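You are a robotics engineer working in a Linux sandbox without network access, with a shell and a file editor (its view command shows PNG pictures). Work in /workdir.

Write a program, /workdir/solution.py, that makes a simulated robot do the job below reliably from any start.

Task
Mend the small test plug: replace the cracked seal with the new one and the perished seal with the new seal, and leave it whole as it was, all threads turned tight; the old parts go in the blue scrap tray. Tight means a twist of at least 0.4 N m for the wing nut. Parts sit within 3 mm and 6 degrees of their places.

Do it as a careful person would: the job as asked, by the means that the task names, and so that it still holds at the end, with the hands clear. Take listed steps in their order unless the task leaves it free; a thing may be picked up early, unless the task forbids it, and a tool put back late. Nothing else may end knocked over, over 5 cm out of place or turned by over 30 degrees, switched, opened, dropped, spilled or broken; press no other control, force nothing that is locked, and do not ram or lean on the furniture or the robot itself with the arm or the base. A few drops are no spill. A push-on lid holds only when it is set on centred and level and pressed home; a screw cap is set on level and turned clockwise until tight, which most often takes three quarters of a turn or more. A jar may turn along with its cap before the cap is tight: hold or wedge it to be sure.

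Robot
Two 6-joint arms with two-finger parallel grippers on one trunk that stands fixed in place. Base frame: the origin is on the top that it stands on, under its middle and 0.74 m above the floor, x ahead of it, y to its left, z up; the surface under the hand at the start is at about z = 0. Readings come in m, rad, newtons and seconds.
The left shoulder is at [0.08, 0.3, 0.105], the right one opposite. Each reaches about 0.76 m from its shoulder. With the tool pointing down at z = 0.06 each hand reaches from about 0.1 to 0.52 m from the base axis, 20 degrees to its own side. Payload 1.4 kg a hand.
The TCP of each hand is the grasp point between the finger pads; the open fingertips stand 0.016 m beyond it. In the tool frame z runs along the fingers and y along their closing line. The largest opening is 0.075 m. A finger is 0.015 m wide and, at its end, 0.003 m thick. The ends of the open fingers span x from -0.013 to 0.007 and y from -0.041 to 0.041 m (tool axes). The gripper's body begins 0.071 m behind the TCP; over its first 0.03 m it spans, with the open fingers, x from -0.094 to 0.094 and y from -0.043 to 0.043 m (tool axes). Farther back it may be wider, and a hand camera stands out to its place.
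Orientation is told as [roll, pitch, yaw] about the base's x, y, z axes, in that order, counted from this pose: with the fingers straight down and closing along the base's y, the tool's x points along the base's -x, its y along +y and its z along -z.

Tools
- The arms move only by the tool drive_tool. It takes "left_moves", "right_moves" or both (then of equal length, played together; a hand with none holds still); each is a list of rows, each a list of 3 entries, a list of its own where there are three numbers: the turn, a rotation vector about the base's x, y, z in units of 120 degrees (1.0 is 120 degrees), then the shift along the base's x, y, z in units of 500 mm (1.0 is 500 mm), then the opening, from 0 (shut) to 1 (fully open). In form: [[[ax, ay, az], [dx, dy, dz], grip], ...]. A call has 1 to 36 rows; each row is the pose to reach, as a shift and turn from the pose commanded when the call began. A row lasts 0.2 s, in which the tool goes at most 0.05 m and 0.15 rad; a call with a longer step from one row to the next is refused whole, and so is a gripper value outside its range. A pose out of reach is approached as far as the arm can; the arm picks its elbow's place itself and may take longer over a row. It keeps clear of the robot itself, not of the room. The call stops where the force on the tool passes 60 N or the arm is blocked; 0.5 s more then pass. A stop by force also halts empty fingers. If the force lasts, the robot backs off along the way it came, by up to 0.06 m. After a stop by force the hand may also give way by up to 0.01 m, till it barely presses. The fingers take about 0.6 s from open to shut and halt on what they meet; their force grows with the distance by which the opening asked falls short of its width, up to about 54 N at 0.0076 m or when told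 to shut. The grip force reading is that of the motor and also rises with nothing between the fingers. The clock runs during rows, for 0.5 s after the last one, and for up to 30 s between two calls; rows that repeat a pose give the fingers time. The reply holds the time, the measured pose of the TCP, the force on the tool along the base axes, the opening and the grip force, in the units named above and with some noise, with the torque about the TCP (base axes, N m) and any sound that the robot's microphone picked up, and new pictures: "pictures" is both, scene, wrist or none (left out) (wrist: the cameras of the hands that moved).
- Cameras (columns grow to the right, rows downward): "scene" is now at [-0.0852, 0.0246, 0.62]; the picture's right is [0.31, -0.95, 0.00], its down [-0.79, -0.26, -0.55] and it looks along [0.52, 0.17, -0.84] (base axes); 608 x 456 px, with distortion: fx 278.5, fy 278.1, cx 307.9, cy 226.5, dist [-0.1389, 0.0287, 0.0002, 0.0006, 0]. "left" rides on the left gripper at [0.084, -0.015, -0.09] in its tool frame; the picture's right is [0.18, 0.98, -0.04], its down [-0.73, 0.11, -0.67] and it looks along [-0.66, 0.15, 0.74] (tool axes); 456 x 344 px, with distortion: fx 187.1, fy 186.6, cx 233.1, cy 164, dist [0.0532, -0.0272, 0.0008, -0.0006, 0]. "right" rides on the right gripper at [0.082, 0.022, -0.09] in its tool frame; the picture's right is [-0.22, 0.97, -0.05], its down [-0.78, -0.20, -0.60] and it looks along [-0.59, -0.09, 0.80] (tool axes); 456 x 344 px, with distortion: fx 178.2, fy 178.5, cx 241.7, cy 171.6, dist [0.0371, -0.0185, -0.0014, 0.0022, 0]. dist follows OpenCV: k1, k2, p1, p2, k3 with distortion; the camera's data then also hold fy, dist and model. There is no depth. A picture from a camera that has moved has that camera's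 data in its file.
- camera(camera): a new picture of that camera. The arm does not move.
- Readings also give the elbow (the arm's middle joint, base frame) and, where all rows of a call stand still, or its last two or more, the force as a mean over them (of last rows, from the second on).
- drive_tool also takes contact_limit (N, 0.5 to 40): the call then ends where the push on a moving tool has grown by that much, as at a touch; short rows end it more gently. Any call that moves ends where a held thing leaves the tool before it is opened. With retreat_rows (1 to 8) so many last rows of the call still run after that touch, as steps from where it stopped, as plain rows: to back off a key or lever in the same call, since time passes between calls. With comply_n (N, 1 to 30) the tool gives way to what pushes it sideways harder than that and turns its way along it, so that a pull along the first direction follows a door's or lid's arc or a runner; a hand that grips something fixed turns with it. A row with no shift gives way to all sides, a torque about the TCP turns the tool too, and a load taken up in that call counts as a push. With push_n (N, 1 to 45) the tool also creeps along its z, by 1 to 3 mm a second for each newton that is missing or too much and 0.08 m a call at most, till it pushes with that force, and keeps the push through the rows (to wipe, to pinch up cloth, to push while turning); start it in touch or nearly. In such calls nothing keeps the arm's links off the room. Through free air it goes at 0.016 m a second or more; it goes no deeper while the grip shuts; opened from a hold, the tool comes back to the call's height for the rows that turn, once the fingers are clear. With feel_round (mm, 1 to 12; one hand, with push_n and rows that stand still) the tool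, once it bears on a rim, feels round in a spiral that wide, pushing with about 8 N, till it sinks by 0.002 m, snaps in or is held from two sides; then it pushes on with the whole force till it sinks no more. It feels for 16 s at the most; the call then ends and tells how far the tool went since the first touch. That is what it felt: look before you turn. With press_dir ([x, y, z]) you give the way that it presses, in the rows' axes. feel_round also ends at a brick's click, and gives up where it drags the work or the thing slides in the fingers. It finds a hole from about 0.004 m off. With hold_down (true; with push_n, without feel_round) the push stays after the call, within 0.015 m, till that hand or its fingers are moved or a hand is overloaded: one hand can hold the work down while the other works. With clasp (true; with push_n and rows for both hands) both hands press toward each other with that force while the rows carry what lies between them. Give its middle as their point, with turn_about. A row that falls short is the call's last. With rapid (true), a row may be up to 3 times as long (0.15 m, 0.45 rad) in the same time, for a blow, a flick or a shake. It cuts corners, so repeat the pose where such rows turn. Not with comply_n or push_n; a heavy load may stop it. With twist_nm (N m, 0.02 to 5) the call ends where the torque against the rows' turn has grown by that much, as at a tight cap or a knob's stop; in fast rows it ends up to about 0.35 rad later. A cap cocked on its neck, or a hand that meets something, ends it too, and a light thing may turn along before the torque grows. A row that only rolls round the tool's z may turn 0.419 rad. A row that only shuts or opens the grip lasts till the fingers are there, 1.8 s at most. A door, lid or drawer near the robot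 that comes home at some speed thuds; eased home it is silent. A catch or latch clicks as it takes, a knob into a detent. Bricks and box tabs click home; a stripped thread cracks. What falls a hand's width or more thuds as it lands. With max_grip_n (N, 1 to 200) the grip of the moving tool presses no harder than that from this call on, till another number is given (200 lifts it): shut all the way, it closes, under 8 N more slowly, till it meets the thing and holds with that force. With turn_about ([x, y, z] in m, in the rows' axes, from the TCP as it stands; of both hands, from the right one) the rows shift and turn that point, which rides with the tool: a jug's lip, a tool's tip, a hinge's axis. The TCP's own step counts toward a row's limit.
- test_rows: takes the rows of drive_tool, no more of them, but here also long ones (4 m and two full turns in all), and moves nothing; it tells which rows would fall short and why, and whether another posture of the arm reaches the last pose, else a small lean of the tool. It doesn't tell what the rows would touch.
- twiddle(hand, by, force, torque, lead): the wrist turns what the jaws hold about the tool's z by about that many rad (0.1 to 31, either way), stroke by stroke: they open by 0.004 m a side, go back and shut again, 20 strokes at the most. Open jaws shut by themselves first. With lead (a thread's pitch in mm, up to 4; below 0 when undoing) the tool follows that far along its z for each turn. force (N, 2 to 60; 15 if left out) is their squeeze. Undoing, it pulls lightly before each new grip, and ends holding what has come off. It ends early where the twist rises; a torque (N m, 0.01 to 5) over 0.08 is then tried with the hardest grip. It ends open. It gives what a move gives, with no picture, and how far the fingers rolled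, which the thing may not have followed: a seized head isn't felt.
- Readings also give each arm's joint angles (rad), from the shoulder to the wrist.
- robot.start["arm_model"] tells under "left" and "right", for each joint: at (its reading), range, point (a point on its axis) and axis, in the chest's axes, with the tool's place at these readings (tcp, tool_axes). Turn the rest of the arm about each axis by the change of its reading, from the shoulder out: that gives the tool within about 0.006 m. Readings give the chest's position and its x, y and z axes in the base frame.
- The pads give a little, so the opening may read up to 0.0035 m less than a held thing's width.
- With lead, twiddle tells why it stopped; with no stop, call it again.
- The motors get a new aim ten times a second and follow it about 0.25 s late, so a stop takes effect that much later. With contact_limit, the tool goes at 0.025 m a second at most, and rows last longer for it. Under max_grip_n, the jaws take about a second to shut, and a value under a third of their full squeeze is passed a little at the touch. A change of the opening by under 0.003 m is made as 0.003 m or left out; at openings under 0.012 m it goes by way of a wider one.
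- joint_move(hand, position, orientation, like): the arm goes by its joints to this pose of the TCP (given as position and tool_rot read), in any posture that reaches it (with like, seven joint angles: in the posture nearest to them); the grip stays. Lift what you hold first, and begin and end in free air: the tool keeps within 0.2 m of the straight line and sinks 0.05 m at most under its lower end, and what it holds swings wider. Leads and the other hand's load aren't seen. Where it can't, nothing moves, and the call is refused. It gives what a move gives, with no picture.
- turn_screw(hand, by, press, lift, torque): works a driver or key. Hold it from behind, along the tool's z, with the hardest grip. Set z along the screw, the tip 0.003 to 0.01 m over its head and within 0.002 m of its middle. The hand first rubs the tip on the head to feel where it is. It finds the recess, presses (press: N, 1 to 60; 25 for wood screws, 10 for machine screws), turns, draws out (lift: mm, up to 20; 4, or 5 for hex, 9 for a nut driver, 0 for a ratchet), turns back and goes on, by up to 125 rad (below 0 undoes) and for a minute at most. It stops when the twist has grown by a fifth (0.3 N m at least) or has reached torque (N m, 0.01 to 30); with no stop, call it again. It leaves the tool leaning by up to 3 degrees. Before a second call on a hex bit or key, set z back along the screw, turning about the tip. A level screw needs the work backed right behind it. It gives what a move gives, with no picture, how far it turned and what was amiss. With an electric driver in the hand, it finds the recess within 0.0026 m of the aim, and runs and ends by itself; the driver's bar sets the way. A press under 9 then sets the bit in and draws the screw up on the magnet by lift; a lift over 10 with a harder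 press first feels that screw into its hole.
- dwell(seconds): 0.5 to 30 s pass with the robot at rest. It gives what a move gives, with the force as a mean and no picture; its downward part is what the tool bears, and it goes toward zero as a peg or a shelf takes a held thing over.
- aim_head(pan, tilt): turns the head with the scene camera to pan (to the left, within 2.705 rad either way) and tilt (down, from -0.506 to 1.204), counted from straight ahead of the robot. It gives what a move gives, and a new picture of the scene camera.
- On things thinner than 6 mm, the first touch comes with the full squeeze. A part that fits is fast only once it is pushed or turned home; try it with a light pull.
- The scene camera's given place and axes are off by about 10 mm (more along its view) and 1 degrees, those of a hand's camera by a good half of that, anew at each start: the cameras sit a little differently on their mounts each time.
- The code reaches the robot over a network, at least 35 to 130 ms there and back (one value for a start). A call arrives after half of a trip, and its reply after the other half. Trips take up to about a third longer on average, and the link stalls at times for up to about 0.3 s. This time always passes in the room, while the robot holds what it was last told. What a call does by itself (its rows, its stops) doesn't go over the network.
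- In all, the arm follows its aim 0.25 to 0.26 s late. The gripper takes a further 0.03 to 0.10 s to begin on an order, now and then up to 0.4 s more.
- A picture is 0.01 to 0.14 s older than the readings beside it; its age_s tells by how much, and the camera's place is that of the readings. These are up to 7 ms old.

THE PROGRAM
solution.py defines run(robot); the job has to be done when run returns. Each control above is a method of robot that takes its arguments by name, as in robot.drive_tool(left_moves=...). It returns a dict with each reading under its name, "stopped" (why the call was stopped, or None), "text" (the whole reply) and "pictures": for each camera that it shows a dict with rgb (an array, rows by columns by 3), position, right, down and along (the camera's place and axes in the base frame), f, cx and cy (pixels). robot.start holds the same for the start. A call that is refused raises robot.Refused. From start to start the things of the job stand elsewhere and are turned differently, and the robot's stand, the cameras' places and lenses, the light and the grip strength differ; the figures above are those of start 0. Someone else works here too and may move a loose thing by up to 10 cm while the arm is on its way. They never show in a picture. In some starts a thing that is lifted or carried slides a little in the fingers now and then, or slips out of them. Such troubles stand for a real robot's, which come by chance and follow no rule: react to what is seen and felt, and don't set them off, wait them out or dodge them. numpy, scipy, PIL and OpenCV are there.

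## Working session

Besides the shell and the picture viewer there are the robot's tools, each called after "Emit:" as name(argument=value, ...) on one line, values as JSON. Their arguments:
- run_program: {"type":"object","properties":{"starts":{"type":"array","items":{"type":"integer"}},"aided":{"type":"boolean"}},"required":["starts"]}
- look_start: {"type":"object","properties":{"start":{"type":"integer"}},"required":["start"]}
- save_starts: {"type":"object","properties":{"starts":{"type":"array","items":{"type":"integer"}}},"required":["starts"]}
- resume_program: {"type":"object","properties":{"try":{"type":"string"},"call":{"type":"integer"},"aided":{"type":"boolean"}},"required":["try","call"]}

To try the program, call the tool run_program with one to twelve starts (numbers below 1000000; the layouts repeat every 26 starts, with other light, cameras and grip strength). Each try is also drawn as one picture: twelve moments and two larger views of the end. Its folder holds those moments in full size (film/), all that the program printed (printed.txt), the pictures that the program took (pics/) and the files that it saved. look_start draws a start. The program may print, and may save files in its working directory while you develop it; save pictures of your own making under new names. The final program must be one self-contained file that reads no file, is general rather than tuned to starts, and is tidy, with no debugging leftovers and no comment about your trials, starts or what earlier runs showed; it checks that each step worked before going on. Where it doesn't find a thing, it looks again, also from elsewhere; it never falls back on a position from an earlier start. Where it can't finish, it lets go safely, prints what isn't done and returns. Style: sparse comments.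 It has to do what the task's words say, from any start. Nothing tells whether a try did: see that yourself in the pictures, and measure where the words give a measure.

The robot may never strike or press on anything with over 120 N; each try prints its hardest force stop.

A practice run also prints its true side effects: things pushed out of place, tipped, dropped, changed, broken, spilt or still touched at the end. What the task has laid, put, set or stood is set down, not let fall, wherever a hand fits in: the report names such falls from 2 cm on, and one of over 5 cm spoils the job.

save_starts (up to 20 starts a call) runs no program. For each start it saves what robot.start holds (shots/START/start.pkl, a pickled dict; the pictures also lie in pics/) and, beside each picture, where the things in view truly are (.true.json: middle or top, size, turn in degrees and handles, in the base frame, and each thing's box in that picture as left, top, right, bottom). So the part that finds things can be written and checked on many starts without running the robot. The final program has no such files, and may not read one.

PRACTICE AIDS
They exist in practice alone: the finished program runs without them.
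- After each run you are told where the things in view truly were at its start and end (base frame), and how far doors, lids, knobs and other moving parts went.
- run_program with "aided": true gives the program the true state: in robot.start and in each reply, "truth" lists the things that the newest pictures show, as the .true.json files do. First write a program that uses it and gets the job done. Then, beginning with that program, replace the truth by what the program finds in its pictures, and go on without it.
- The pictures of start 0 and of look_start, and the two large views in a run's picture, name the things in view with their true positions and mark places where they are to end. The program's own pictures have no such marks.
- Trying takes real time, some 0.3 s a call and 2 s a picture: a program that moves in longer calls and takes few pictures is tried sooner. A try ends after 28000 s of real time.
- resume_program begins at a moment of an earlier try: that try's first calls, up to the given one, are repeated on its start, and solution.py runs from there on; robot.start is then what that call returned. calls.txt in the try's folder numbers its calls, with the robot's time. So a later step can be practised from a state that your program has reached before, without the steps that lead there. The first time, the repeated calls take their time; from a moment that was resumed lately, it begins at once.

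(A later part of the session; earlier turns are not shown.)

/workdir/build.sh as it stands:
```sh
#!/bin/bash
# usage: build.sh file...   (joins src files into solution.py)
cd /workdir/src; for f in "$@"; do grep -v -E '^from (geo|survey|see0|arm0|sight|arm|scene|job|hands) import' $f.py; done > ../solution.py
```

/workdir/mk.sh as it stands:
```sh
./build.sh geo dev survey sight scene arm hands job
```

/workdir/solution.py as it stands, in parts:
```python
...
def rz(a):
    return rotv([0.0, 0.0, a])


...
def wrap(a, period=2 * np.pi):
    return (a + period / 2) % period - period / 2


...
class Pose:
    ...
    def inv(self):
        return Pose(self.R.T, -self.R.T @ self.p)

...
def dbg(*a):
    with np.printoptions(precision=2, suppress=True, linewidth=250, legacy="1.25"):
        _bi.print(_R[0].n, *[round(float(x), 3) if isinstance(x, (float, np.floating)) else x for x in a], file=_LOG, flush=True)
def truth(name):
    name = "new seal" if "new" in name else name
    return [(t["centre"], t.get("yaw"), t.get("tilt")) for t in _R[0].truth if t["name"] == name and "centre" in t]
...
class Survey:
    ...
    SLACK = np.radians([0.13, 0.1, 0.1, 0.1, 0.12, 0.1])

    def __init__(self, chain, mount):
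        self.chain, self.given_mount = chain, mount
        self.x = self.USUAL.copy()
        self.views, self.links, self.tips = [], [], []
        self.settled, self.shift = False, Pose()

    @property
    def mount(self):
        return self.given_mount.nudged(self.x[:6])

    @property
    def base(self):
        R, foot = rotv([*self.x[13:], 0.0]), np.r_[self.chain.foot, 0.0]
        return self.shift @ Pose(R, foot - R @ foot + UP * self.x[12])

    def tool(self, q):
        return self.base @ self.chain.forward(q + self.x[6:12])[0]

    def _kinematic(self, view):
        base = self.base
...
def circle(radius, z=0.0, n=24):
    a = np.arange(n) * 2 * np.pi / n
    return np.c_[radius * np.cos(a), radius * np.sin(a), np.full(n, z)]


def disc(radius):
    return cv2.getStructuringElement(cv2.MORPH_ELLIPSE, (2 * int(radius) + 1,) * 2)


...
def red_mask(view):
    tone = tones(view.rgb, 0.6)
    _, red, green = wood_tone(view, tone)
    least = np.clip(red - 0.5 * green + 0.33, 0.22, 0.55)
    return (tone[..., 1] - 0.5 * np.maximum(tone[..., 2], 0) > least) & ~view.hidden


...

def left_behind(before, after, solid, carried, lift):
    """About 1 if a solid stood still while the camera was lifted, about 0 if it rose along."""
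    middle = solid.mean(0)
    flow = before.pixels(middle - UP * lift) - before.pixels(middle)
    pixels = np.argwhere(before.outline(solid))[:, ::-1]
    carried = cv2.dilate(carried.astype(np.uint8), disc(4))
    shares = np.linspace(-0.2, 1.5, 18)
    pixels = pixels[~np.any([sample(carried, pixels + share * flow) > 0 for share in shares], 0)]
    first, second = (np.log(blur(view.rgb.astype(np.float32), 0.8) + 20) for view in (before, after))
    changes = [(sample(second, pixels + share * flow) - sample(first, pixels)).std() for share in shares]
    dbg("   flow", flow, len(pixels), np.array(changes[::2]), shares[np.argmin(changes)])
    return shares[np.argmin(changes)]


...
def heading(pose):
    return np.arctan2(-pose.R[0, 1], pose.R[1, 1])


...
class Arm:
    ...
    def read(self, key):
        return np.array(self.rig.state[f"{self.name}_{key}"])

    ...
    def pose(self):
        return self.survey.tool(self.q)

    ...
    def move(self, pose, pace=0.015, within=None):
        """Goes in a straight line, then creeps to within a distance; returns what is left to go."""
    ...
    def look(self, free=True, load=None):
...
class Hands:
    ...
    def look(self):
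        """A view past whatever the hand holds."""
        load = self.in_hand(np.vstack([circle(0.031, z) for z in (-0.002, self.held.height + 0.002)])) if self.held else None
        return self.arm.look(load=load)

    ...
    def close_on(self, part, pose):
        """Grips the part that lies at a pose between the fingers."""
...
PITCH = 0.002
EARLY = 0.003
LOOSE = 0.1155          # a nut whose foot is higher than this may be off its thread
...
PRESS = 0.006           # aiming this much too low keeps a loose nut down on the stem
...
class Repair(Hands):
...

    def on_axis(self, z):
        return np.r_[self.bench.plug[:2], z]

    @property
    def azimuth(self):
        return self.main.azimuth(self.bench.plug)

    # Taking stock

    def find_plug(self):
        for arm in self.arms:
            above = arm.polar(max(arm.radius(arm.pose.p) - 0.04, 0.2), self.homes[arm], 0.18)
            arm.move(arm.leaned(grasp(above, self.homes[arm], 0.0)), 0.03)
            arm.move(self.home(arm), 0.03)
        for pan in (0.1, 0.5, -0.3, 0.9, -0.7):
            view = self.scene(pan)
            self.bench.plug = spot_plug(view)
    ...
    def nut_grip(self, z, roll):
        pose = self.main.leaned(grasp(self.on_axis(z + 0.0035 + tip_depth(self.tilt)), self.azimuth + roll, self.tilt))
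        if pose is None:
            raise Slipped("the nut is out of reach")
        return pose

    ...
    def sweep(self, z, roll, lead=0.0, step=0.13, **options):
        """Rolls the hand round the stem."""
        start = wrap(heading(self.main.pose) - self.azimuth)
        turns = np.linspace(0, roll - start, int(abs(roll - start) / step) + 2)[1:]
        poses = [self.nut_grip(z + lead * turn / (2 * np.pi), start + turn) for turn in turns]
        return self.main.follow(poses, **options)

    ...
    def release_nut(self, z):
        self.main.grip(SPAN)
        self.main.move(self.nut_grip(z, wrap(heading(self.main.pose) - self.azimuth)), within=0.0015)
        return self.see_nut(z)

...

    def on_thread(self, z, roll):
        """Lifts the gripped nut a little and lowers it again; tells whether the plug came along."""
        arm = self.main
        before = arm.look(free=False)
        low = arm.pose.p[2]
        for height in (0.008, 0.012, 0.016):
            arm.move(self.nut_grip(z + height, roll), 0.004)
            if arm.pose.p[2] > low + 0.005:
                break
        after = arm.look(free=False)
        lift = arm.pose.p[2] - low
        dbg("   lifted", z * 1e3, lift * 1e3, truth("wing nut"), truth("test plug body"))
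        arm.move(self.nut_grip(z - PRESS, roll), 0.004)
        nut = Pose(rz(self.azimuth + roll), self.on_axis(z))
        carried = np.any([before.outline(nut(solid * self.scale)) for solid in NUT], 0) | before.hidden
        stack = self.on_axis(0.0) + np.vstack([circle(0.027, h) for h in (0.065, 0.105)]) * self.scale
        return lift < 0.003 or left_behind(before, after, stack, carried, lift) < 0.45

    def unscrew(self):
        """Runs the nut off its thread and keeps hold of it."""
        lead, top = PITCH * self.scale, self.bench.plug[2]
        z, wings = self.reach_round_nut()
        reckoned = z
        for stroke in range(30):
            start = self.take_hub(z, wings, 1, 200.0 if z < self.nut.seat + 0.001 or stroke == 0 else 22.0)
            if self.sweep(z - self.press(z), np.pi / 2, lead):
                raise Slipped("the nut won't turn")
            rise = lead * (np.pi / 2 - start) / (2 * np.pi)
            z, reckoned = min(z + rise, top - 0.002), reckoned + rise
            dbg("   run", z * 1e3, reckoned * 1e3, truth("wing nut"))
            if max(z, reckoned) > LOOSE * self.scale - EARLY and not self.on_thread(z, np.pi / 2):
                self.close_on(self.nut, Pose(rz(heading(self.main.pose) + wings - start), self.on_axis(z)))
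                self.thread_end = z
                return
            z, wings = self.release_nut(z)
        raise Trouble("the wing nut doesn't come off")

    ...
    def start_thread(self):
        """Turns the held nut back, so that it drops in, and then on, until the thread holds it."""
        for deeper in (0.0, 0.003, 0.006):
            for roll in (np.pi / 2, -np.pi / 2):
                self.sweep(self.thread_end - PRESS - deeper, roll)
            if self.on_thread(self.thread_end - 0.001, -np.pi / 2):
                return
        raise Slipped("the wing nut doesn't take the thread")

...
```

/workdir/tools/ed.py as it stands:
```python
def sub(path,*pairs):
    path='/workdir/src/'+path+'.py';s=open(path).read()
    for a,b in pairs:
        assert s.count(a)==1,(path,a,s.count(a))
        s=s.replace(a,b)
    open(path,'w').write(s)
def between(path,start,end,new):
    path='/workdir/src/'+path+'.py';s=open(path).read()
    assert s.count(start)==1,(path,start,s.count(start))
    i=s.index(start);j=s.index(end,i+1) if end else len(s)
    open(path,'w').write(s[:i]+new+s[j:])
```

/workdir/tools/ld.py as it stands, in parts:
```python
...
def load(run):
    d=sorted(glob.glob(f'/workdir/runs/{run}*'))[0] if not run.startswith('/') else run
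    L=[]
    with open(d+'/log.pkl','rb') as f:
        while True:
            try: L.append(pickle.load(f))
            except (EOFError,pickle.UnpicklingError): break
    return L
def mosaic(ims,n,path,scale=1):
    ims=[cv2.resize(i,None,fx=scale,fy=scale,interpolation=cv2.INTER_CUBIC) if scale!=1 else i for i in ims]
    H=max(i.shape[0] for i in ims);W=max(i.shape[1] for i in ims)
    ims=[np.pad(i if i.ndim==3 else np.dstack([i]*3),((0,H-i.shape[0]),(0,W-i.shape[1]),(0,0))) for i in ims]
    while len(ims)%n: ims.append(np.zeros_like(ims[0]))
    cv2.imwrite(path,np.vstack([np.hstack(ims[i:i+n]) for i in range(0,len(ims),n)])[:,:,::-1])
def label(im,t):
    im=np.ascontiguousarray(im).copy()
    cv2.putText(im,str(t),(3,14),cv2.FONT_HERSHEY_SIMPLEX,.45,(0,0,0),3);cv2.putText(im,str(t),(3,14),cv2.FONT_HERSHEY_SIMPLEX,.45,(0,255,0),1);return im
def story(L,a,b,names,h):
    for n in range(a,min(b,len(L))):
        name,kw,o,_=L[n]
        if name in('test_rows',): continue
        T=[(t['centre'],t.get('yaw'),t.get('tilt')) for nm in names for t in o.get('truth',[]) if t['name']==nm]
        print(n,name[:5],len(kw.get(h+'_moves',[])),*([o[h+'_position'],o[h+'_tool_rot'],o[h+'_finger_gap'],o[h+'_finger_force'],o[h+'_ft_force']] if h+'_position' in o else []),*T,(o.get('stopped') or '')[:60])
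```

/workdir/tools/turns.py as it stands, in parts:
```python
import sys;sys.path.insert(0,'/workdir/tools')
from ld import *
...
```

```bash
cd /workdir && cat > /tmp/e.py <<'EOF'
import sys; sys.path.insert(0,'/workdir/tools')
from ed import *
between('job','    def on_thread(self, z, roll):','    def unscrew(self):','''    def on_thread(self, z, roll):
        """Lifts the gripped nut a little. If the plug comes along, it is lowered again."""
        arm = self.main
        before = arm.look(free=False)
        low = arm.pose.p[2]
        for height in (0.008, 0.012, 0.016):
            arm.move(self.nut_grip(z + height, roll), 0.004)
            if arm.pose.p[2] > low + 0.005:
                break
        after = arm.look(free=False)
        lift = arm.pose.p[2] - low
        dbg("   lifted", z * 1e3, lift * 1e3, truth("wing nut"), truth("test plug body"))
        stack = self.on_axis(0.0) + np.vstack([circle(0.027, 0.065), circle(0.027, 0.105)]) * self.scale
        if lift > 0.003 and left_behind(before, after, stack, lift) > 0.45:
            return False
        arm.move(self.nut_grip(z - PRESS, roll), 0.004)
        return True

''')
sub('job',
("""            if max(z, reckoned) > LOOSE * self.scale - EARLY and not self.on_thread(z, np.pi / 2):
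                self.close_on(self.nut, Pose(rz(heading(self.main.pose) + wings - start), self.on_axis(z)))
""","""            in_hand = arm.pose.inv() @ Pose(rz(heading(arm.pose) + wings - start), self.on_axis(z))
            if max(z, reckoned) > LOOSE * self.scale - EARLY and not self.on_thread(z, np.pi / 2):
                self.close_on(self.nut, arm.pose @ in_hand)
"""),
("        lead, top = PITCH * self.scale, self.bench.plug[2]\n","        arm, lead, top = self.main, PITCH * self.scale, self.bench.plug[2]\n"),
("""        for deeper in (0.0, 0.003, 0.006):
            for roll in (np.pi / 2, -np.pi / 2):
                self.sweep(self.thread_end - PRESS - deeper, roll)
""","""        for z in self.thread_end - PRESS - np.array([0.0, 0.003, 0.006]):
            self.main.move(self.nut_grip(z, self.roll), 0.004)
            self.sweep(z, np.pi / 2)
            self.sweep(z, -np.pi / 2)
"""),
("""    # Taking stock
""","""    @property
    def roll(self):
        return wrap(heading(self.main.pose) - self.azimuth)

    # Taking stock
"""),
("        start = wrap(heading(self.main.pose) - self.azimuth)\n","        start = self.roll\n"),
("self.nut_grip(z, wrap(heading(self.main.pose) - self.azimuth))","self.nut_grip(z, self.roll)"),
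)
sub('sight',("def left_behind(before, after, solid, carried, lift):","def left_behind(before, after, solid, lift):"),
("cv2.dilate(carried.astype(np.uint8), disc(4))","cv2.dilate((red_mask(before) | before.hidden).astype(np.uint8), disc(4))"),
("while the camera was lifted, about","while the hand lifted the nut, about"))
EOF
python3 /tmp/e.py; bash mk.sh && python3 -c "import ast;ast.parse(open('/workdir/solution.py').read())"
```

```text
(no output)
```

Emit:
run_program(starts=[1,3], aided=true)

```text
start 1: the program ran to its end; ended at 1403 s after 991 calls; force stops 0; side effects: none; picture: runs/014_start1/film.png
truly, at the start (base frame, m): new seal middle [0.213, 0.065, 0.007]; yellow spacer middle [0.351, -0.013, 0.082], turned -85.0 degrees; new seal middle [0.264, -0.287, 0.007]; pressure plate middle [0.351, -0.013, 0.106], turned -85.0 degrees; wing nut middle [0.351, -0.013, 0.128], turned -85.0 degrees; cracked seal middle [0.351, -0.013, 0.07]; perished seal middle [0.351, -0.013, 0.094]; blue scrap tray inside top [0.286, 0.266, 0.004], turned -42.0 degrees; blue scrap tray middle [0.286, 0.266, 0.016], turned -42.0 degrees; test plug body middle [0.351, -0.013, 0.081], turned -85.0 degrees; leaflet middle [0.602, 0.013, 0.13], turned -104.0 degrees
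truly, at the end (base frame, m): new seal middle [0.351, -0.013, 0.094]; yellow spacer middle [0.35, -0.014, 0.082], turned -94.0 degrees; new seal middle [0.35, -0.013, 0.07]; pressure plate middle [0.35, -0.013, 0.106], turned -84.0 degrees; wing nut middle [0.35, -0.013, 0.128], turned 77.0 degrees; cracked seal middle [0.309, 0.241, 0.011]; perished seal middle [0.262, 0.287, 0.011]; blue scrap tray inside top [0.286, 0.266, 0.004], turned -42.0 degrees; blue scrap tray middle [0.286, 0.266, 0.016], turned -42.0 degrees; test plug body middle [0.35, -0.013, 0.081], turned -87.0 degrees
The plug is mended and tight, and the old seals are in the scrap tray.

start 3: the program ran to its end; ended at 1043 s after 827 calls; force stops 0; side effects: none; picture: runs/014_start3/film.png
truly, at the start (base frame, m): new seal middle [0.39, -0.228, 0.005]; yellow spacer middle [0.358, 0.043, 0.078], turned -86.0 degrees; new seal middle [0.436, -0.117, 0.005]; pressure plate middle [0.358, 0.043, 0.101], turned -86.0 degrees; wing nut middle [0.358, 0.043, 0.122], turned -86.0 degrees; cracked seal middle [0.358, 0.043, 0.066]; perished seal middle [0.358, 0.043, 0.089]; blue scrap tray inside top [0.264, 0.313, 0.003], turned -92.0 degrees; blue scrap tray middle [0.264, 0.313, 0.014], turned -92.0 degrees; test plug body middle [0.358, 0.043, 0.077], turned -86.0 degrees; leaflet middle [0.637, -0.024, 0.129], turned -83.0 degrees
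truly, at the end (base frame, m): new seal middle [0.359, 0.042, 0.118]; yellow spacer middle [0.358, 0.043, 0.078], turned -87.0 degrees; new seal middle [0.357, 0.044, 0.066]; pressure plate middle [0.224, 0.054, 0.004], turned -103.0 degrees; wing nut middle [0.269, 0.147, 0.015], turned 139.0 degrees; cracked seal middle [0.255, 0.281, 0.009]; perished seal middle [0.265, 0.346, 0.009]; blue scrap tray inside top [0.264, 0.313, 0.003], turned -92.0 degrees; blue scrap tray middle [0.264, 0.313, 0.014], turned -92.0 degrees; test plug body middle [0.357, 0.043, 0.077], turned -84.0 degrees
Stopped: the upper new seal can't be gripped. Not done: put on the upper new seal, put on the pressure plate, put on the wing nut, tighten the wing nut.
```

```bash
cd /workdir && grep -E "lifted|flow|align|tray|SLIP" runs/014_start1/trace.txt | cut -c1-220; echo; grep -E "lifted|flow|align|tray|SLIP" runs/014_start3/trace.txt | cut -c1-220
```

```text
144    lifted 119.007 1.116 [([0.347, -0.016, 0.137], 135.0, 3)] [([0.349, -0.014, 0.082], -84.0, 3)]
164    lifted 120.07 1.458 [([0.346, -0.015, 0.138], -45.0, 3)] [([0.349, -0.014, 0.082], -85.0, 3)]
182    lifted 121.131 1.511 [([0.347, -0.016, 0.139], 135.0, 3)] [([0.349, -0.014, 0.082], -84.0, 3)]
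203    lifted 122.19 1.255 [([0.347, -0.015, 0.14], -46.0, 2)] [([0.349, -0.014, 0.082], -84.0, 2)]
223    lifted 123.258 1.375 [([0.347, -0.016, 0.141], 135.0, 3)] [([0.349, -0.014, 0.082], -84.0, 3)]
242    lifted 124.321 0.703 [([0.346, -0.015, 0.142], -46.0, 3)] [([0.349, -0.014, 0.082], -85.0, 3)]
263    lifted 125.385 1.446 [([0.346, -0.016, 0.144], 135.0, 3)] [([0.349, -0.014, 0.082], -85.0, 3)]
279    lifted 126.446 5.021 [([0.349, -0.014, 0.15], -44.0, 8)] [([0.35, -0.013, 0.081], -84.0, 0)]
279    flow [ 0.08 -2.95] 2769 [0.25 0.25 0.25 0.27 0.29 0.31 0.33 0.35 0.37] -0.1
288 SLIPPED the nut won't turn [([0.351, -0.013, 0.143], -39.0, 0)]
324 SLIPPED the nut won't turn [([0.351, -0.013, 0.143], -39.0, 0)]
364    lifted 126.183 5.598 [([0.35, -0.014, 0.15], 137.0, 6)] [([0.351, -0.013, 0.081], -83.0, 0)]
364    flow [ 0.1  -3.34] 2687 [0.27 0.25 0.22 0.21 0.21 0.23 0.26 0.29 0.32] 0.5
470 align -0.0 18.75 -2.5 21.527
489    in tray [285.87 264.54   0.  ] [163.  116.5] [] [([0.286, 0.266, 0.016], -42.0, 0)]
490    tray [33.   0.   4.5] 0.0 0.675 0.0
503    in tray [285.48 264.25   0.  ] [166.  116.5] [array([263.48, 285.5 ,   4.5 ]), array([267.48, 337.25,   4.5 ])] [([0.286, 0.266, 0.016], -42.0, 0)]
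581    in tray [285.68 264.52   0.  ] [166.  116.5] [array([262.93, 285.27,   4.5 ]), array([269.18, 337.52,   4.5 ])] [([0.286, 0.266, 0.016], -42.0, 0)]
582    tray [33.  -0.   4.5] 0.0 0.907 0.0
594    in tray [285.45 264.46   0.  ] [167.5 116.5] [array([263.45, 285.46,   4.5 ]), array([309.2 , 239.21,   4.5 ]), array([268.45, 337.71,   4.5 ])] [([0.286, 0.266, 0.016], -42.0, 0)]
787    lifted 125.183 0.692 [([0.348, -0.014, 0.143], -41.0, 2)] [([0.35, -0.014, 0.082], -86.0, 2)]

143    lifted 115.858 0.597 [([0.357, 0.043, 0.13], -136.0, 0)] [([0.358, 0.043, 0.077], -84.0, 0)]
159    lifted 116.91 1.24 [([0.358, 0.043, 0.131], 44.0, 0)] [([0.358, 0.043, 0.077], -84.0, 0)]
179    lifted 117.956 0.82 [([0.358, 0.043, 0.132], -136.0, 0)] [([0.358, 0.043, 0.077], -84.0, 0)]
197    lifted 119.003 0.998 [([0.357, 0.043, 0.133], 45.0, 0)] [([0.357, 0.043, 0.077], -84.0, 0)]
215    lifted 120.048 0.463 [([0.357, 0.043, 0.134], -135.0, 0)] [([0.357, 0.043, 0.077], -84.0, 0)]
235    lifted 121.091 1.355 [([0.357, 0.043, 0.135], 44.0, 0)] [([0.357, 0.043, 0.077], -84.0, 0)]
253    lifted 122.136 8.003 [([0.358, 0.043, 0.144], -136.0, 3)] [([0.358, 0.043, 0.077], -84.0, 0)]
253    flow [-0.05 -4.48] 2375 [0.27 0.24 0.21 0.19 0.17 0.17 0.18 0.2  0.23] 0.8
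313    in tray [270.34 311.53   0.  ] [158.88 118.  ] [] [([0.264, 0.313, 0.014], -92.0, 0)]
314    tray [33.   0.   4.5] 0.7 0.745 0.0
326    in tray [271.24 310.13   0.  ] [157.75 119.5 ] [array([272.24, 342.88,   4.5 ]), array([319.24, 369.38,   4.5 ])] [([0.264, 0.313, 0.014], -92.0, 0)]
374    in tray [271.09 310.5    0.  ] [157.75 119.5 ] [array([271.84, 343.25,   4.5 ])] [([0.264, 0.313, 0.014], -92.0, 0)]
375    tray [-33.   10.    4.5] -0.7 0.99 0.0
387    in tray [271.13 311.3    0.  ] [158.13 119.88] [array([272.13, 343.05,   4.5 ]), array([261.38, 278.3 ,   4.5 ]), array([318.88, 369.05,   4.5 ])] [([0.264, 0.313, 0.014], -92.0, 0)]
417 align -0.9 23.75 0.0 17.267
598 SLIPPED the upper new seal isn't on the stem [([0.359, 0.042, 0.118], None, None), ([0.357, 0.044, 0.066], None, None)]
```

```bash
cd /workdir && n=$(grep -n "STEP put_on upper" runs/014_start3/trace.txt | cut -d: -f1); tail -n +$n runs/014_start3/trace.txt | head -70 | cut -c1-200
```

```text
524 STEP put_on upper new seal
525 pick upper new seal right [ 405.75 -231.      0.  ] 0.0 0.0 -0.0
527 pick upper new seal right [ 405.75 -231.      0.  ] 0.0 0.0 -0.0
531    sight upper new seal [ 393.75 -231.      0.  ] 0.74 new seal 1.0 0.012
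539    sight upper new seal [ 394. -231.    0.] 0.662 new seal 0.914 -0.25
542    held upper new seal 0.576 [ 1.13 -0.   -0.75  0.    2.58 -0.  ] 46.2 3.1
542    closed upper new seal 46.2 3.1 [ 0.73  0.   15.6 ] [ 1.86 -0.   14.85]
545    held upper new seal 0.586 [ 0.    0.56 -0.   -0.    0.   -0.  ] 46.2 2.7
545    spot [240. -36.   0.] 0.307
549    held upper new seal 0.62 [ 0.34  0.5  -0.77  0.    0.86 -0.  ] 46.2 2.9
556    sight upper new seal [233. -41.   0.] 0.679 new seal 0.962 0.009
557       >> test_rows left hand would fall short: row 1, 2 (row 1: the arm would meet the other arm; short by 0.147 m and 0.628 rad; no clear posture reaches the last pose from here)
557 pick upper new seal left [233. -41.   0.] 0.08 0.16 -0.0
559 pick upper new seal left [233. -41.   0.] 0.08 0.16 -0.0
563    sight upper new seal [232.75 -40.75   0.  ] 0.72 new seal 1.0 -0.25
570    sight upper new seal [232.75 -40.75   0.  ] 0.693 new seal 0.789 -0.25
573    held upper new seal 0.591 [ 0.19 -0.06 -0.03 -0.    1.72 -0.  ] 45.1 3.9
573    closed upper new seal 45.1 3.9 [ 0.27  0.   17.67] [ 0.46 -0.06 17.64]
576    held upper new seal 0.58 [ 0.25  0.19  0.33 -0.    0.86 -0.  ] 44.8 4.1
579    held upper new seal 0.605 [-0.83  0.38  1.68 -0.    0.57 -0.  ] 44.8 4.1
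584    over upper new seal [-0.1  -0.59  0.65] [-0.15 -0.41 -0.39]
587    held upper new seal 0.577 [ 0.59  0.06  0.08 -0.    2.86 -0.01] 44.8 3.7
587    entered [ 0.53 -0.16 -1.29] 1.03 [([0.356, 0.042, 0.121], None, None), ([0.356, 0.043, 0.066], None, None)] [([0.357, 0.043, 0.077], -84.0, 0)]
591    down [-0.52 -0.66 -0.65]
598    bore [-0.8  0.4  0. ] 0.238
598    on stem upper new seal [0.37 0.49 0.25 0.19] 1 spacer [0.   0.75]
598 SLIPPED the upper new seal isn't on the stem [([0.359, 0.042, 0.118], None, None), ([0.357, 0.044, 0.066], None, None)]
605    bore [-0.4 -0.   0. ] 0.252
605    on stem upper new seal [0.35 0.49 0.26 0.18] 1 spacer [0.3  0.68]
608    sight upper new seal [703.59 124.09   0.  ] 0.576 new seal 0.0 0.836
608    sight upper new seal [ 648.09 -122.16    0.  ] 0.542 new seal 0.0 0.565
608    sight upper new seal [ 765.84 -173.16    0.  ] 0.517 old seal 0.0 1.16
608    sight upper new seal [827.09 -92.91   0.  ] 0.512 new seal 0.292 0.977
608    sight upper new seal [620.59 116.59   0.  ] 0.494 new seal 0.0 0.878
608    sight upper new seal [ 663.84 -228.91    0.  ] 0.485 old seal 0.137 0.814
608    sight upper new seal [585.59 112.84   0.  ] 0.438 new seal 0.0 0.927
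608    sight upper new seal [ 728.34 -153.91    0.  ] 0.438 old seal 0.0 1.237
611    sight upper new seal [687.09 158.59   0.  ] 0.582 new seal 0.0 0.822
611    sight upper new seal [609.09 -95.91   0.  ] 0.515 new seal 0.065 0.539
611    sight upper new seal [ 670.59 -102.66    0.  ] 0.514 new seal 0.0 0.618
611    sight upper new seal [ 739.59 -122.41    0.  ] 0.506 old seal 0.0 1.131
611    sight upper new seal [614.09 134.34   0.  ] 0.505 new seal 0.0 0.86
611    sight upper new seal [313.59 397.84   0.  ] 0.492 new seal 0.213 0.61
611    sight upper new seal [581.09 124.59   0.  ] 0.447 new seal 0.0 0.913
614    sight upper new seal [ 637.84 -137.16    0.  ] 0.488 new seal 0.0 0.645
614    sight upper new seal [ 626.34 -226.91    0.  ] 0.478 new seal 0.042 0.695
614    sight upper new seal [ 674.09 -292.91    0.  ] 0.47 old seal 0.064 0.911
614    sight upper new seal [ 716.34 -181.91    0.  ] 0.465 old seal 0.0 0.899
614    sight upper new seal [ 679.34 -157.91    0.  ] 0.441 new seal 0.065 0.742
616    sight upper new seal [677.59 135.09   0.  ] 0.605 new seal 0.0 0.779
616    sight upper new seal [637.34 -88.41   0.  ] 0.578 new seal 0.0 0.486
616    sight upper new seal [719.09 -91.91   0.  ] 0.538 old seal 0.004 1.052
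616    sight upper new seal [622.84 126.59   0.  ] 0.518 new seal 0.0 0.847
616    sight upper new seal [ 667.34 -194.66    0.  ] 0.503 old seal 0.113 0.776
616    sight upper new seal [365.84   9.09   0.  ] 0.437 new seal 0.208 0.363
616    sight upper new seal [733.09 107.09   0.  ] 0.431 new seal 0.0 1.08
619    sight upper new seal [816.84 531.84   0.  ] 0.542 plate 0.242 1.263
619    sight upper new seal [ 799.09 -268.91    0.  ] 0.499 old seal 0.0 0.965
619    sight upper new seal [ 692.84 -187.41    0.  ] 0.489 new seal 0.001 0.716
619    sight upper new seal [ 720.59 -207.66    0.  ] 0.489 new seal 0.0 0.751
619    sight upper new seal [ 638.59 -148.66    0.  ] 0.471 new seal 0.017 0.673
619    sight upper new seal [321.34 370.34   0.  ] 0.455 plate 0.342 0.728
622    sight upper new seal [521.09 -77.66   0.  ] 0.554 new seal 0.625 0.266
622    sight upper new seal [ 650.09 -126.41    0.  ] 0.553 new seal 0.043 0.539
622    sight upper new seal [ 684.09 -146.16    0.  ] 0.537 new seal 0.0 0.616
622    sight upper new seal [ 841.09 -220.91    0.  ] 0.511 spacer 0.122 1.221
622    sight upper new seal [ 760.34 -175.16    0.  ] 0.466 spacer 0.167 1.183
625    sight upper new seal [638.59 120.84   0.  ] 0.526 new seal 0.0 0.848
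625    sight upper new seal [726.59 132.09   0.  ] 0.524 new seal 0.0 0.938
625    sight upper new seal [496.59  31.59   0.  ] 0.487 new seal 0.39 0.336
```

```bash
cd /workdir && cat > /tmp/a.py <<'EOF'
import sys;sys.path.insert(0,'/workdir/tools')
from ld import *
L=load('014_start3')
story(L,583,599,['new seal'],'left')
ims=[label(L[n][2]['pictures']['left']['rgb'],n) for n in (579,587,598,605)]
mosaic(ims,2,'/workdir/view/a.png',1.5)
L=load('014_start1')
print([ (n,L[n][1].get('camera')) for n in range(250,290) if L[n][0]=='camera'])
story(L,255,290,['wing nut'],'right')
EOF
python3 /tmp/a.py | cut -c1-230
```

```text
583 drive 1 [0.359, 0.0483, 0.1446] [0.021, -0.121, -0.686] 0.0448 3.7 [0.1, 0.1, -0.6] ([0.356, 0.042, 0.133], None, None) ([0.356, 0.043, 0.066], None, None) 
584 drive 1 [0.3596, 0.0486, 0.146] [0.019, -0.136, -0.684] 0.0448 3.6 [-3.6, 3.0, -3.3] ([0.357, 0.042, 0.135], None, None) ([0.356, 0.043, 0.066], None, None) 
585 drive 5 [0.3589, 0.0483, 0.1319] [0.019, -0.136, -0.684] 0.0448 4.3 [1.5, -1.6, -0.5] ([0.356, 0.042, 0.121], None, None) ([0.356, 0.043, 0.066], None, None) 
586 drive 1 [0.3589, 0.0483, 0.1319] [0.019, -0.136, -0.684] 0.0448 3.7 [1.1, 0.0, -0.3] ([0.356, 0.042, 0.121], None, None) ([0.356, 0.043, 0.066], None, None) 
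587 camer 0 ([0.356, 0.042, 0.121], None, None) ([0.356, 0.043, 0.066], None, None) 
588 drive 4 [0.3591, 0.0481, 0.1026] [0.021, -0.138, -0.684] 0.0448 3.7 [1.0, 0.3, -0.2] ([0.357, 0.043, 0.092], None, None) ([0.356, 0.043, 0.066], None, None) 
589 drive 1 [0.3592, 0.0484, 0.1027] [0.023, -0.134, -0.684] 0.0448 3.8 [-1.2, 0.8, -0.5] ([0.357, 0.043, 0.092], None, None) ([0.356, 0.043, 0.066], None, None) 
590 drive 1 [0.3594, 0.0478, 0.1027] [0.023, -0.138, -0.686] 0.0448 4.0 [1.7, -1.5, 0.8] ([0.358, 0.043, 0.091], None, None) ([0.356, 0.043, 0.066], None, None) 
591 drive 1 [0.3599, 0.0487, 0.1017] [0.019, -0.136, -0.682] 0.0451 4.1 [0.7, -1.3, 1.1] ([0.357, 0.042, 0.091], None, None) ([0.356, 0.043, 0.066], None, None) 
592 drive 2 [0.3597, 0.0485, 0.1012] [0.017, -0.134, -0.682] 0.0611 0.1 [0.7, -0.4, -0.2] ([0.359, 0.042, 0.118], None, None) ([0.357, 0.044, 0.066], None, None) 
593 drive 2 [0.3597, 0.0483, 0.0998] [0.016, -0.132, -0.688] 0.0751 0.0 [-0.3, 0.6, 0.4] ([0.359, 0.042, 0.118], None, None) ([0.357, 0.044, 0.066], None, None) 
594 drive 6 [0.3599, 0.0493, 0.1536] [0.016, -0.134, -0.688] 0.0751 0.0 [-1.9, 0.8, -3.0] ([0.359, 0.042, 0.118], None, None) ([0.357, 0.044, 0.066], None, None) 
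595 drive 2 [0.3596, 0.0491, 0.1535] [0.016, -0.134, -0.689] 0.0751 0.1 [-1.1, 0.9, -0.5] ([0.359, 0.042, 0.118], None, None) ([0.357, 0.044, 0.066], None, None) 
596 drive 1 [0.3601, 0.0493, 0.1538] [0.017, -0.136, -0.687] 0.0751 0.0 [-0.9, -0.1, -0.2] ([0.359, 0.042, 0.118], None, None) ([0.357, 0.044, 0.066], None, None) 
597 drive 1 [0.3599, 0.0491, 0.1537] [0.017, -0.136, -0.687] 0.0751 0.0 [-1.4, 0.6, 0.3] ([0.359, 0.042, 0.118], None, None) ([0.357, 0.044, 0.066], None, None) 
598 camer 0 ([0.359, 0.042, 0.118], None, None) ([0.357, 0.044, 0.066], None, None) 
[(251, 'right'), (258, 'right'), (263, 'right'), (268, 'right'), (275, 'right'), (279, 'right'), (284, 'right')]
255 drive 2 [0.35, -0.0136, 0.1465] [0.054, -0.183, -0.859] 0.0313 17.8 [0.4, 1.6, 0.4] ([0.351, -0.013, 0.141], -46.0, 0) 
256 drive 25 [0.3492, -0.0215, 0.1478] [-0.019, -0.218, 2.306] 0.0311 18.0 [1.2, 0.8, 3.4] ([0.347, -0.016, 0.143], 134.0, 3) 
257 drive 1 [0.3491, -0.0214, 0.1478] [-0.019, -0.218, 2.306] 0.0311 18.2 [1.5, 0.6, 2.6] ([0.347, -0.016, 0.143], 134.0, 3) 
258 camer 0 ([0.347, -0.016, 0.143], 134.0, 3) 
259 drive 4 [0.349, -0.022, 0.1487] [-0.026, -0.22, 2.313] 0.0311 18.2 [3.5, 1.3, 0.3] ([0.347, -0.016, 0.144], 135.0, 3) 
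260 drive 1 [0.3488, -0.0219, 0.1488] [-0.028, -0.218, 2.314] 0.0311 18.1 [0.2, 0.1, -2.8] ([0.346, -0.016, 0.144], 135.0, 3) 
261 drive 1 [0.3488, -0.0225, 0.1489] [-0.03, -0.22, 2.312] 0.0311 18.0 [1.3, 0.3, -4.6] ([0.346, -0.016, 0.144], 135.0, 3) 
262 drive 1 [0.349, -0.0227, 0.1488] [-0.03, -0.22, 2.312] 0.0311 17.8 [0.9, 1.6, -3.4] ([0.346, -0.016, 0.144], 135.0, 3) 
263 camer 0 ([0.346, -0.016, 0.144], 135.0, 3) 
264 drive 6 [0.3491, -0.022, 0.1479] [-0.023, -0.218, 2.314] 0.0311 17.9 [0.5, -0.3, 3.0] ([0.347, -0.016, 0.143], 135.0, 3) 
265 drive 2 [0.3516, -0.0191, 0.1465] [-0.035, -0.218, 2.321] 0.0751 0.1 [0.3, -1.0, 0.7] ([0.351, -0.013, 0.142], 135.0, 0) 
266 drive 1 [0.3518, -0.0188, 0.1469] [-0.038, -0.216, 2.321] 0.0751 0.0 [1.0, 0.4, 0.2] ([0.351, -0.013, 0.142], 135.0, 0) 
267 drive 1 [0.352, -0.0189, 0.1466] [-0.036, -0.218, 2.319] 0.0751 0.0 [0.2, 0.1, 0.0] ([0.351, -0.013, 0.142], 135.0, 0) 
268 camer 0 ([0.351, -0.013, 0.142], 135.0, 0) 
269 drive 25 [0.3505, -0.0119, 0.1478] [0.06, -0.183, -0.85] 0.0751 0.0 [4.3, 2.2, 1.6] ([0.351, -0.013, 0.142], 135.0, 0) 
270 drive 1 [0.3511, -0.0128, 0.1473] [0.057, -0.183, -0.852] 0.0751 0.1 [1.0, 0.6, -0.2] ([0.351, -0.013, 0.142], 135.0, 0) 
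271 drive 1 [0.3497, -0.0141, 0.148] [0.057, -0.183, -0.852] 0.0751 0.1 [1.5, 0.9, 1.8] ([0.351, -0.013, 0.142], 135.0, 0) 
272 drive 2 [0.35, -0.0142, 0.1503] [0.065, -0.187, -0.857] 0.0311 18.0 [0.1, 0.5, 0.9] ([0.351, -0.013, 0.142], 135.0, 0) 
273 drive 25 [0.3489, -0.0176, 0.1532] [-0.046, -0.227, 2.32] 0.0311 17.8 [1.2, 2.1, 5.8] ([0.348, -0.013, 0.146], -45.0, 7) 
274 drive 1 [0.3494, -0.0182, 0.153] [-0.046, -0.225, 2.318] 0.0311 18.5 [1.0, 0.5, 4.4] ([0.348, -0.013, 0.146], -45.0, 7) 
275 camer 0 ([0.348, -0.013, 0.146], -45.0, 7) 
276 drive 4 [0.3507, -0.0195, 0.1543] [-0.054, -0.218, 2.33] 0.0311 17.6 [3.5, 2.5, 1.4] ([0.349, -0.014, 0.146], -44.0, 7) 
277 drive 1 [0.3516, -0.0197, 0.1583] [-0.068, -0.218, 2.332] 0.0311 18.0 [4.0, 3.6, 1.9] ([0.349, -0.014, 0.15], -44.0, 8) 
278 drive 1 [0.3514, -0.0196, 0.1578] [-0.066, -0.218, 2.332] 0.0311 18.0 [0.7, 0.2, -0.5] ([0.349, -0.014, 0.15], -44.0, 8) 
279 camer 0 ([0.349, -0.014, 0.15], -44.0, 8) 
280 drive 5 [0.3511, -0.0201, 0.1529] [-0.051, -0.215, 2.33] 0.0311 17.7 [-1.7, -1.3, 0.8] ([0.349, -0.014, 0.146], -44.0, 7) 
281 drive 2 [0.3516, -0.02, 0.1448] [-0.033, -0.215, 2.326] 0.0745 0.0 [0.5, 0.1, 0.2] ([0.35, -0.013, 0.143], -43.0, 0) 
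282 drive 1 [0.3523, -0.0196, 0.1487] [-0.044, -0.216, 2.325] 0.0745 0.0 [2.6, 3.0, 1.1] ([0.35, -0.013, 0.143], -43.0, 0) 
283 drive 1 [0.3518, -0.0193, 0.1483] [-0.044, -0.215, 2.327] 0.0745 0.1 [1.1, 1.1, 0.5] ([0.35, -0.013, 0.143], -43.0, 0) 
284 camer 0 ([0.35, -0.013, 0.143], -43.0, 0) 
285 drive 24 [0.3502, -0.0138, 0.1491] [0.061, -0.187, -0.806] 0.0745 0.1 [1.6, 2.5, 1.3] ([0.35, -0.013, 0.143], -43.0, 0) 
286 drive 1 [0.3501, -0.0138, 0.1488] [0.059, -0.187, -0.806] 0.0745 0.0 [0.5, 0.0, 0.5] ([0.35, -0.013, 0.143], -43.0, 0) 
287 drive 2 [0.3498, -0.014, 0.1484] [0.059, -0.187, -0.813] 0.0313 17.7 [0.1, 0.1, 0.5] ([0.35, -0.013, 0.143], -43.0, 0) 
288 drive 25 [0.3449, -0.0142, 0.1495] [0.047, -0.157, -0.059] 0.0319 18.6 [1.1, 2.0, 1.6] ([0.351, -0.013, 0.143], -39.0, 0) stopped in row 15 (right hand): the arm was blocked; the com
289 drive 2 [0.3468, -0.0182, 0.1493] [0.033, -0.169, 0.063] 0.0748 0.1 [1.4, -0.3, 0.3] ([0.351, -0.013, 0.143], -39.0, 0) 
```

View /workdir/view/a.png

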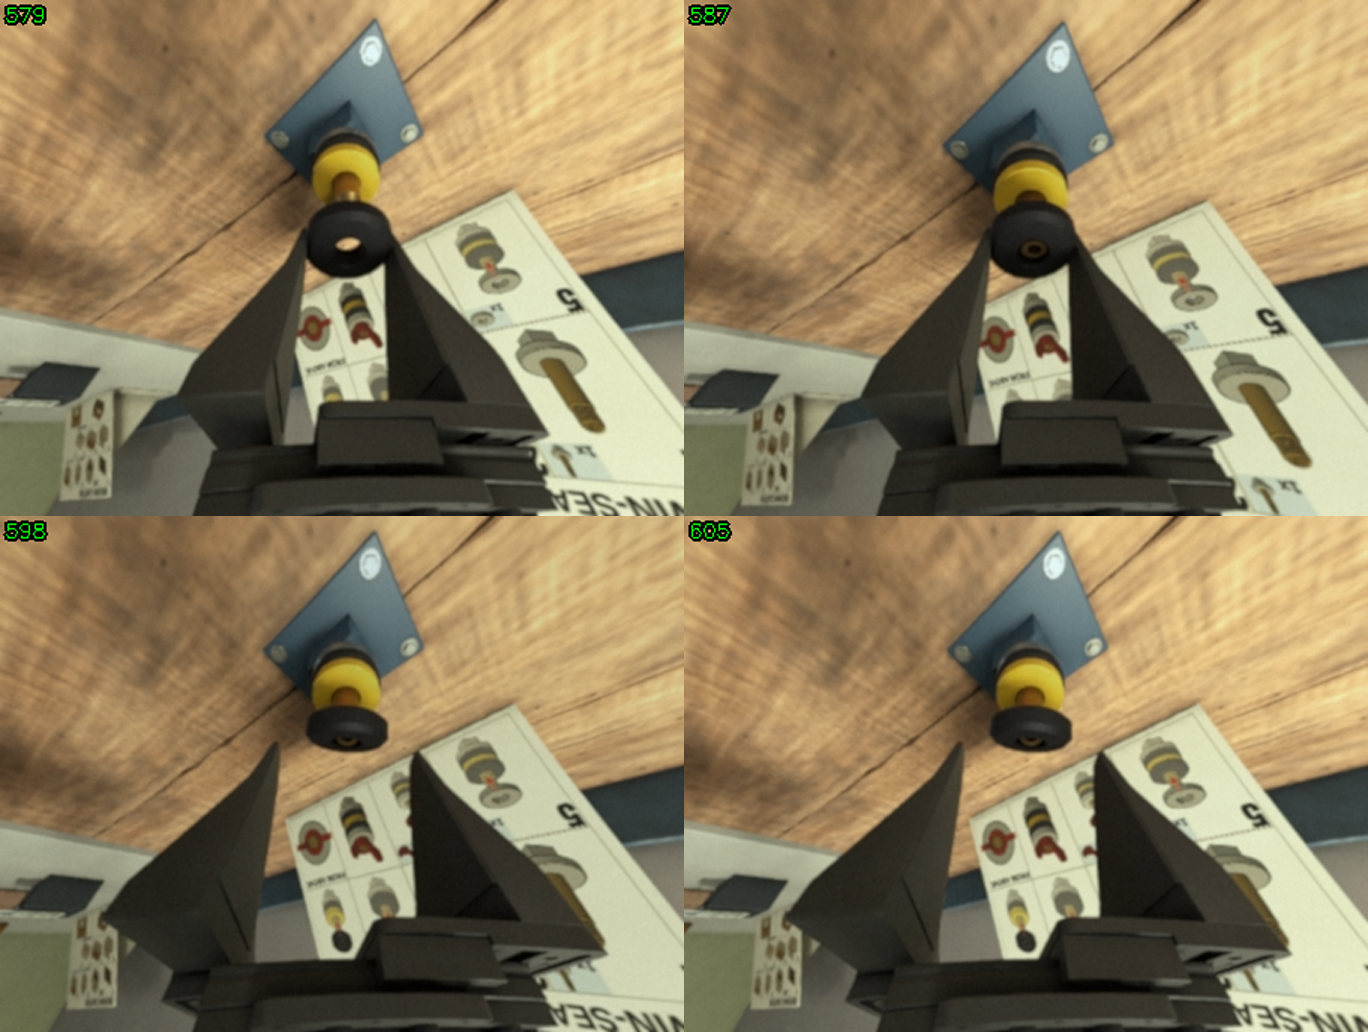

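```bash
cd /workdir && cat > /tmp/a.py <<'EOF'
import sys;sys.path.insert(0,'/workdir/tools')
from ld import *
L=load('014_start1')
for n in (288,324): print(L[n][2]['text'])
story(L,320,327,['wing nut'],'right')
story(L,355,368,['wing nut'],'right')
story(L,775,792,['wing nut'],'right')
EOF
python3 /tmp/a.py | cut -c1-260 | grep -v -E "^(left|chest|head)"
```

```text
t: 462.8
right_position: [0.3449, -0.0142, 0.1495]
right_tool_rot: [0.047, -0.157, -0.059]
right_ft_force: [1.1, 2.0, 1.6]
right_torque: [0.39, -0.25, -0.97]
right_finger_gap: 0.0319
right_finger_force: 18.6
right_joint angles: [0.742, 0.534, 0.0, 1.033, 1.431, 1.649, 0.792]
right_elbow: [0.1741, -0.1961, 0.3319]
right joints allow a turn about the tool's z of: [1.396, -2.793]
stops so far: 1
stopped in row 15 (right hand): the arm was blocked; the commanded pose is now the measured one
t: 502.5
right_position: [0.3454, -0.0147, 0.1497]
right_tool_rot: [0.07, -0.143, -0.074]
right_ft_force: [-1.3, 1.2, 0.6]
right_torque: [0.17, -0.21, -1.2]
right_finger_gap: 0.0313
right_finger_force: 60.2
right_joint angles: [0.73, 0.525, 0.0, 1.047, 1.419, 1.625, 0.794]
right_elbow: [0.1731, -0.199, 0.3339]
right joints allow a turn about the tool's z of: [1.396, -2.793]
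stops so far: 2
stopped in row 14 (right hand): the arm was blocked; the commanded pose is now the measured one
320 drive 12 [0.3509, -0.0108, 0.1439] [0.04, -0.185, -0.703] 0.0748 0.1 [0.1, -0.7, -1.6] ([0.351, -0.013, 0.143], -39.0, 0) 
321 drive 1 [0.3518, -0.0115, 0.1437] [0.038, -0.185, -0.705] 0.0748 0.0 [1.0, 0.2, 0.0] ([0.351, -0.013, 0.143], -39.0, 0) 
322 drive 1 [0.3506, -0.0139, 0.148] [0.045, -0.187, -0.713] 0.0748 0.0 [0.4, 0.9, 1.3] ([0.351, -0.013, 0.143], -39.0, 0) 
323 drive 2 [0.3495, -0.0142, 0.148] [0.047, -0.187, -0.71] 0.0311 60.1 [1.1, 0.7, 2.6] ([0.35, -0.014, 0.143], -39.0, 0) 
324 drive 24 [0.3454, -0.0147, 0.1497] [0.07, -0.143, -0.074] 0.0313 60.2 [-1.3, 1.2, 0.6] ([0.351, -0.013, 0.143], -39.0, 0) stopped in row 14 (right hand): the arm was blocked; the com
325 drive 2 [0.3456, -0.0171, 0.1486] [0.065, -0.155, 0.071] 0.0751 0.1 [0.3, 0.1, -0.3] ([0.351, -0.013, 0.143], -33.0, 0) 
326 drive 4 [0.3481, -0.0216, 0.1857] [0.086, -0.218, 0.223] 0.0751 0.1 [2.4, 3.2, 1.5] ([0.351, -0.013, 0.143], -33.0, 0) 
355 drive 1 [0.35, -0.0128, 0.1486] [0.031, -0.195, -0.6] 0.0751 0.1 [-1.9, -1.4, -1.0] ([0.351, -0.013, 0.143], -33.0, 0) 
356 drive 1 [0.3513, -0.0138, 0.1492] [0.033, -0.195, -0.604] 0.0751 0.1 [2.6, 2.7, 2.4] ([0.351, -0.013, 0.143], -33.0, 0) 
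357 drive 2 [0.3504, -0.014, 0.1486] [0.03, -0.194, -0.607] 0.0311 60.0 [0.6, 1.3, 0.0] ([0.351, -0.013, 0.144], -32.0, 0) 
358 drive 24 [0.3519, -0.0193, 0.1499] [-0.052, -0.222, 2.344] 0.0311 59.9 [2.7, 3.4, 5.1] ([0.349, -0.013, 0.145], 136.0, 5) 
359 drive 1 [0.3517, -0.0191, 0.1495] [-0.051, -0.22, 2.344] 0.0311 60.0 [1.4, 1.3, 3.4] ([0.349, -0.013, 0.145], 136.0, 5) 
360 camer 0 ([0.349, -0.013, 0.145], 136.0, 5) 
361 drive 4 [0.3523, -0.0192, 0.1536] [-0.061, -0.22, 2.354] 0.0311 60.3 [-2.4, -3.1, -3.0] ([0.35, -0.013, 0.149], 137.0, 6) 
362 drive 1 [0.3515, -0.0185, 0.1553] [-0.068, -0.217, 2.358] 0.0311 59.8 [3.1, 2.3, 0.7] ([0.35, -0.014, 0.15], 137.0, 6) 
363 drive 1 [0.3523, -0.0193, 0.1549] [-0.066, -0.215, 2.356] 0.0311 60.2 [0.2, 0.5, -0.7] ([0.35, -0.014, 0.15], 137.0, 6) 
364 camer 0 ([0.35, -0.014, 0.15], 137.0, 6) 
365 drive 2 [0.3526, -0.0196, 0.1549] [-0.066, -0.215, 2.356] 0.0311 30.1 [0.5, 1.0, -0.6] ([0.35, -0.014, 0.15], 137.0, 6) 
366 drive 1 [0.3526, -0.0196, 0.1549] [-0.066, -0.215, 2.356] 0.0311 29.9 [-0.1, 1.0, -1.1] ([0.35, -0.014, 0.15], 137.0, 6) 
367 camer 0 ([0.35, -0.014, 0.15], 137.0, 6) 
775 drive 3 [0.3484, -0.0174, 0.147] [0.012, -0.249, 0.709] 0.0308 26.5 [-0.5, 0.4, 1.6] ([0.35, -0.014, 0.145], 46.0, 5) 
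776 drive 1 [0.3484, -0.0175, 0.147] [0.012, -0.249, 0.709] 0.0308 26.8 [0.0, 0.6, 0.9] ([0.35, -0.014, 0.145], 46.0, 5) 
777 camer 0 ([0.35, -0.014, 0.145], 46.0, 5) 
778 drive 1 [0.3483, -0.0155, 0.1469] [0.012, -0.203, 0.712] 0.0308 26.6 [-3.2, -4.3, -3.2] ([0.351, -0.012, 0.146], 46.0, 2) 
779 drive 13 [0.3534, -0.0198, 0.146] [-0.033, -0.224, 2.316] 0.0308 26.5 [3.7, 3.8, 2.5] ([0.351, -0.014, 0.144], 138.0, 3) 
780 drive 25 [0.3485, -0.0136, 0.1446] [0.021, -0.194, -0.813] 0.0308 27.1 [2.6, 0.3, 2.2] ([0.349, -0.014, 0.143], -41.0, 1) 
781 drive 1 [0.3485, -0.0137, 0.1446] [0.019, -0.194, -0.812] 0.0308 27.7 [1.0, 0.3, 1.7] ([0.349, -0.014, 0.143], -41.0, 1) 
782 camer 0 ([0.349, -0.014, 0.143], -41.0, 1) 
783 drive 4 [0.3474, -0.014, 0.1455] [0.028, -0.194, -0.819] 0.0308 27.3 [-0.7, -1.6, -5.7] ([0.348, -0.014, 0.143], -41.0, 2) 
784 drive 1 [0.3483, -0.0148, 0.1457] [0.03, -0.194, -0.82] 0.0308 27.0 [0.8, -0.7, -4.8] ([0.348, -0.014, 0.143], -41.0, 2) 
785 drive 1 [0.348, -0.0145, 0.1458] [0.03, -0.196, -0.82] 0.0308 26.7 [0.8, -0.3, -7.9] ([0.348, -0.014, 0.143], -41.0, 2) 
786 drive 1 [0.348, -0.0145, 0.1458] [0.03, -0.196, -0.82] 0.0308 27.0 [-0.4, 0.3, -7.5] ([0.348, -0.014, 0.143], -41.0, 2) 
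787 camer 0 ([0.348, -0.014, 0.143], -41.0, 2) 
788 drive 6 [0.3485, -0.0151, 0.1448] [0.028, -0.196, -0.824] 0.0308 26.4 [1.9, 1.9, -0.2] ([0.348, -0.014, 0.143], -42.0, 2) 
789 drive 2 [0.3484, -0.0146, 0.1446] [0.026, -0.197, -0.826] 0.0418 0.0 [0.1, -0.1, -0.2] ([0.351, -0.013, 0.142], -42.0, 0) 
790 drive 2 [0.3503, -0.0128, 0.1444] [0.037, -0.195, -0.828] 0.0748 0.0 [1.1, 0.7, 0.4] ([0.351, -0.013, 0.142], -42.0, 0) 
791 drive 5 [0.3502, -0.014, 0.1902] [0.171, -0.204, -0.857] 0.0748 0.1 [3.3, 3.1, 2.0] ([0.351, -0.013, 0.142], -42.0, 0) 
```

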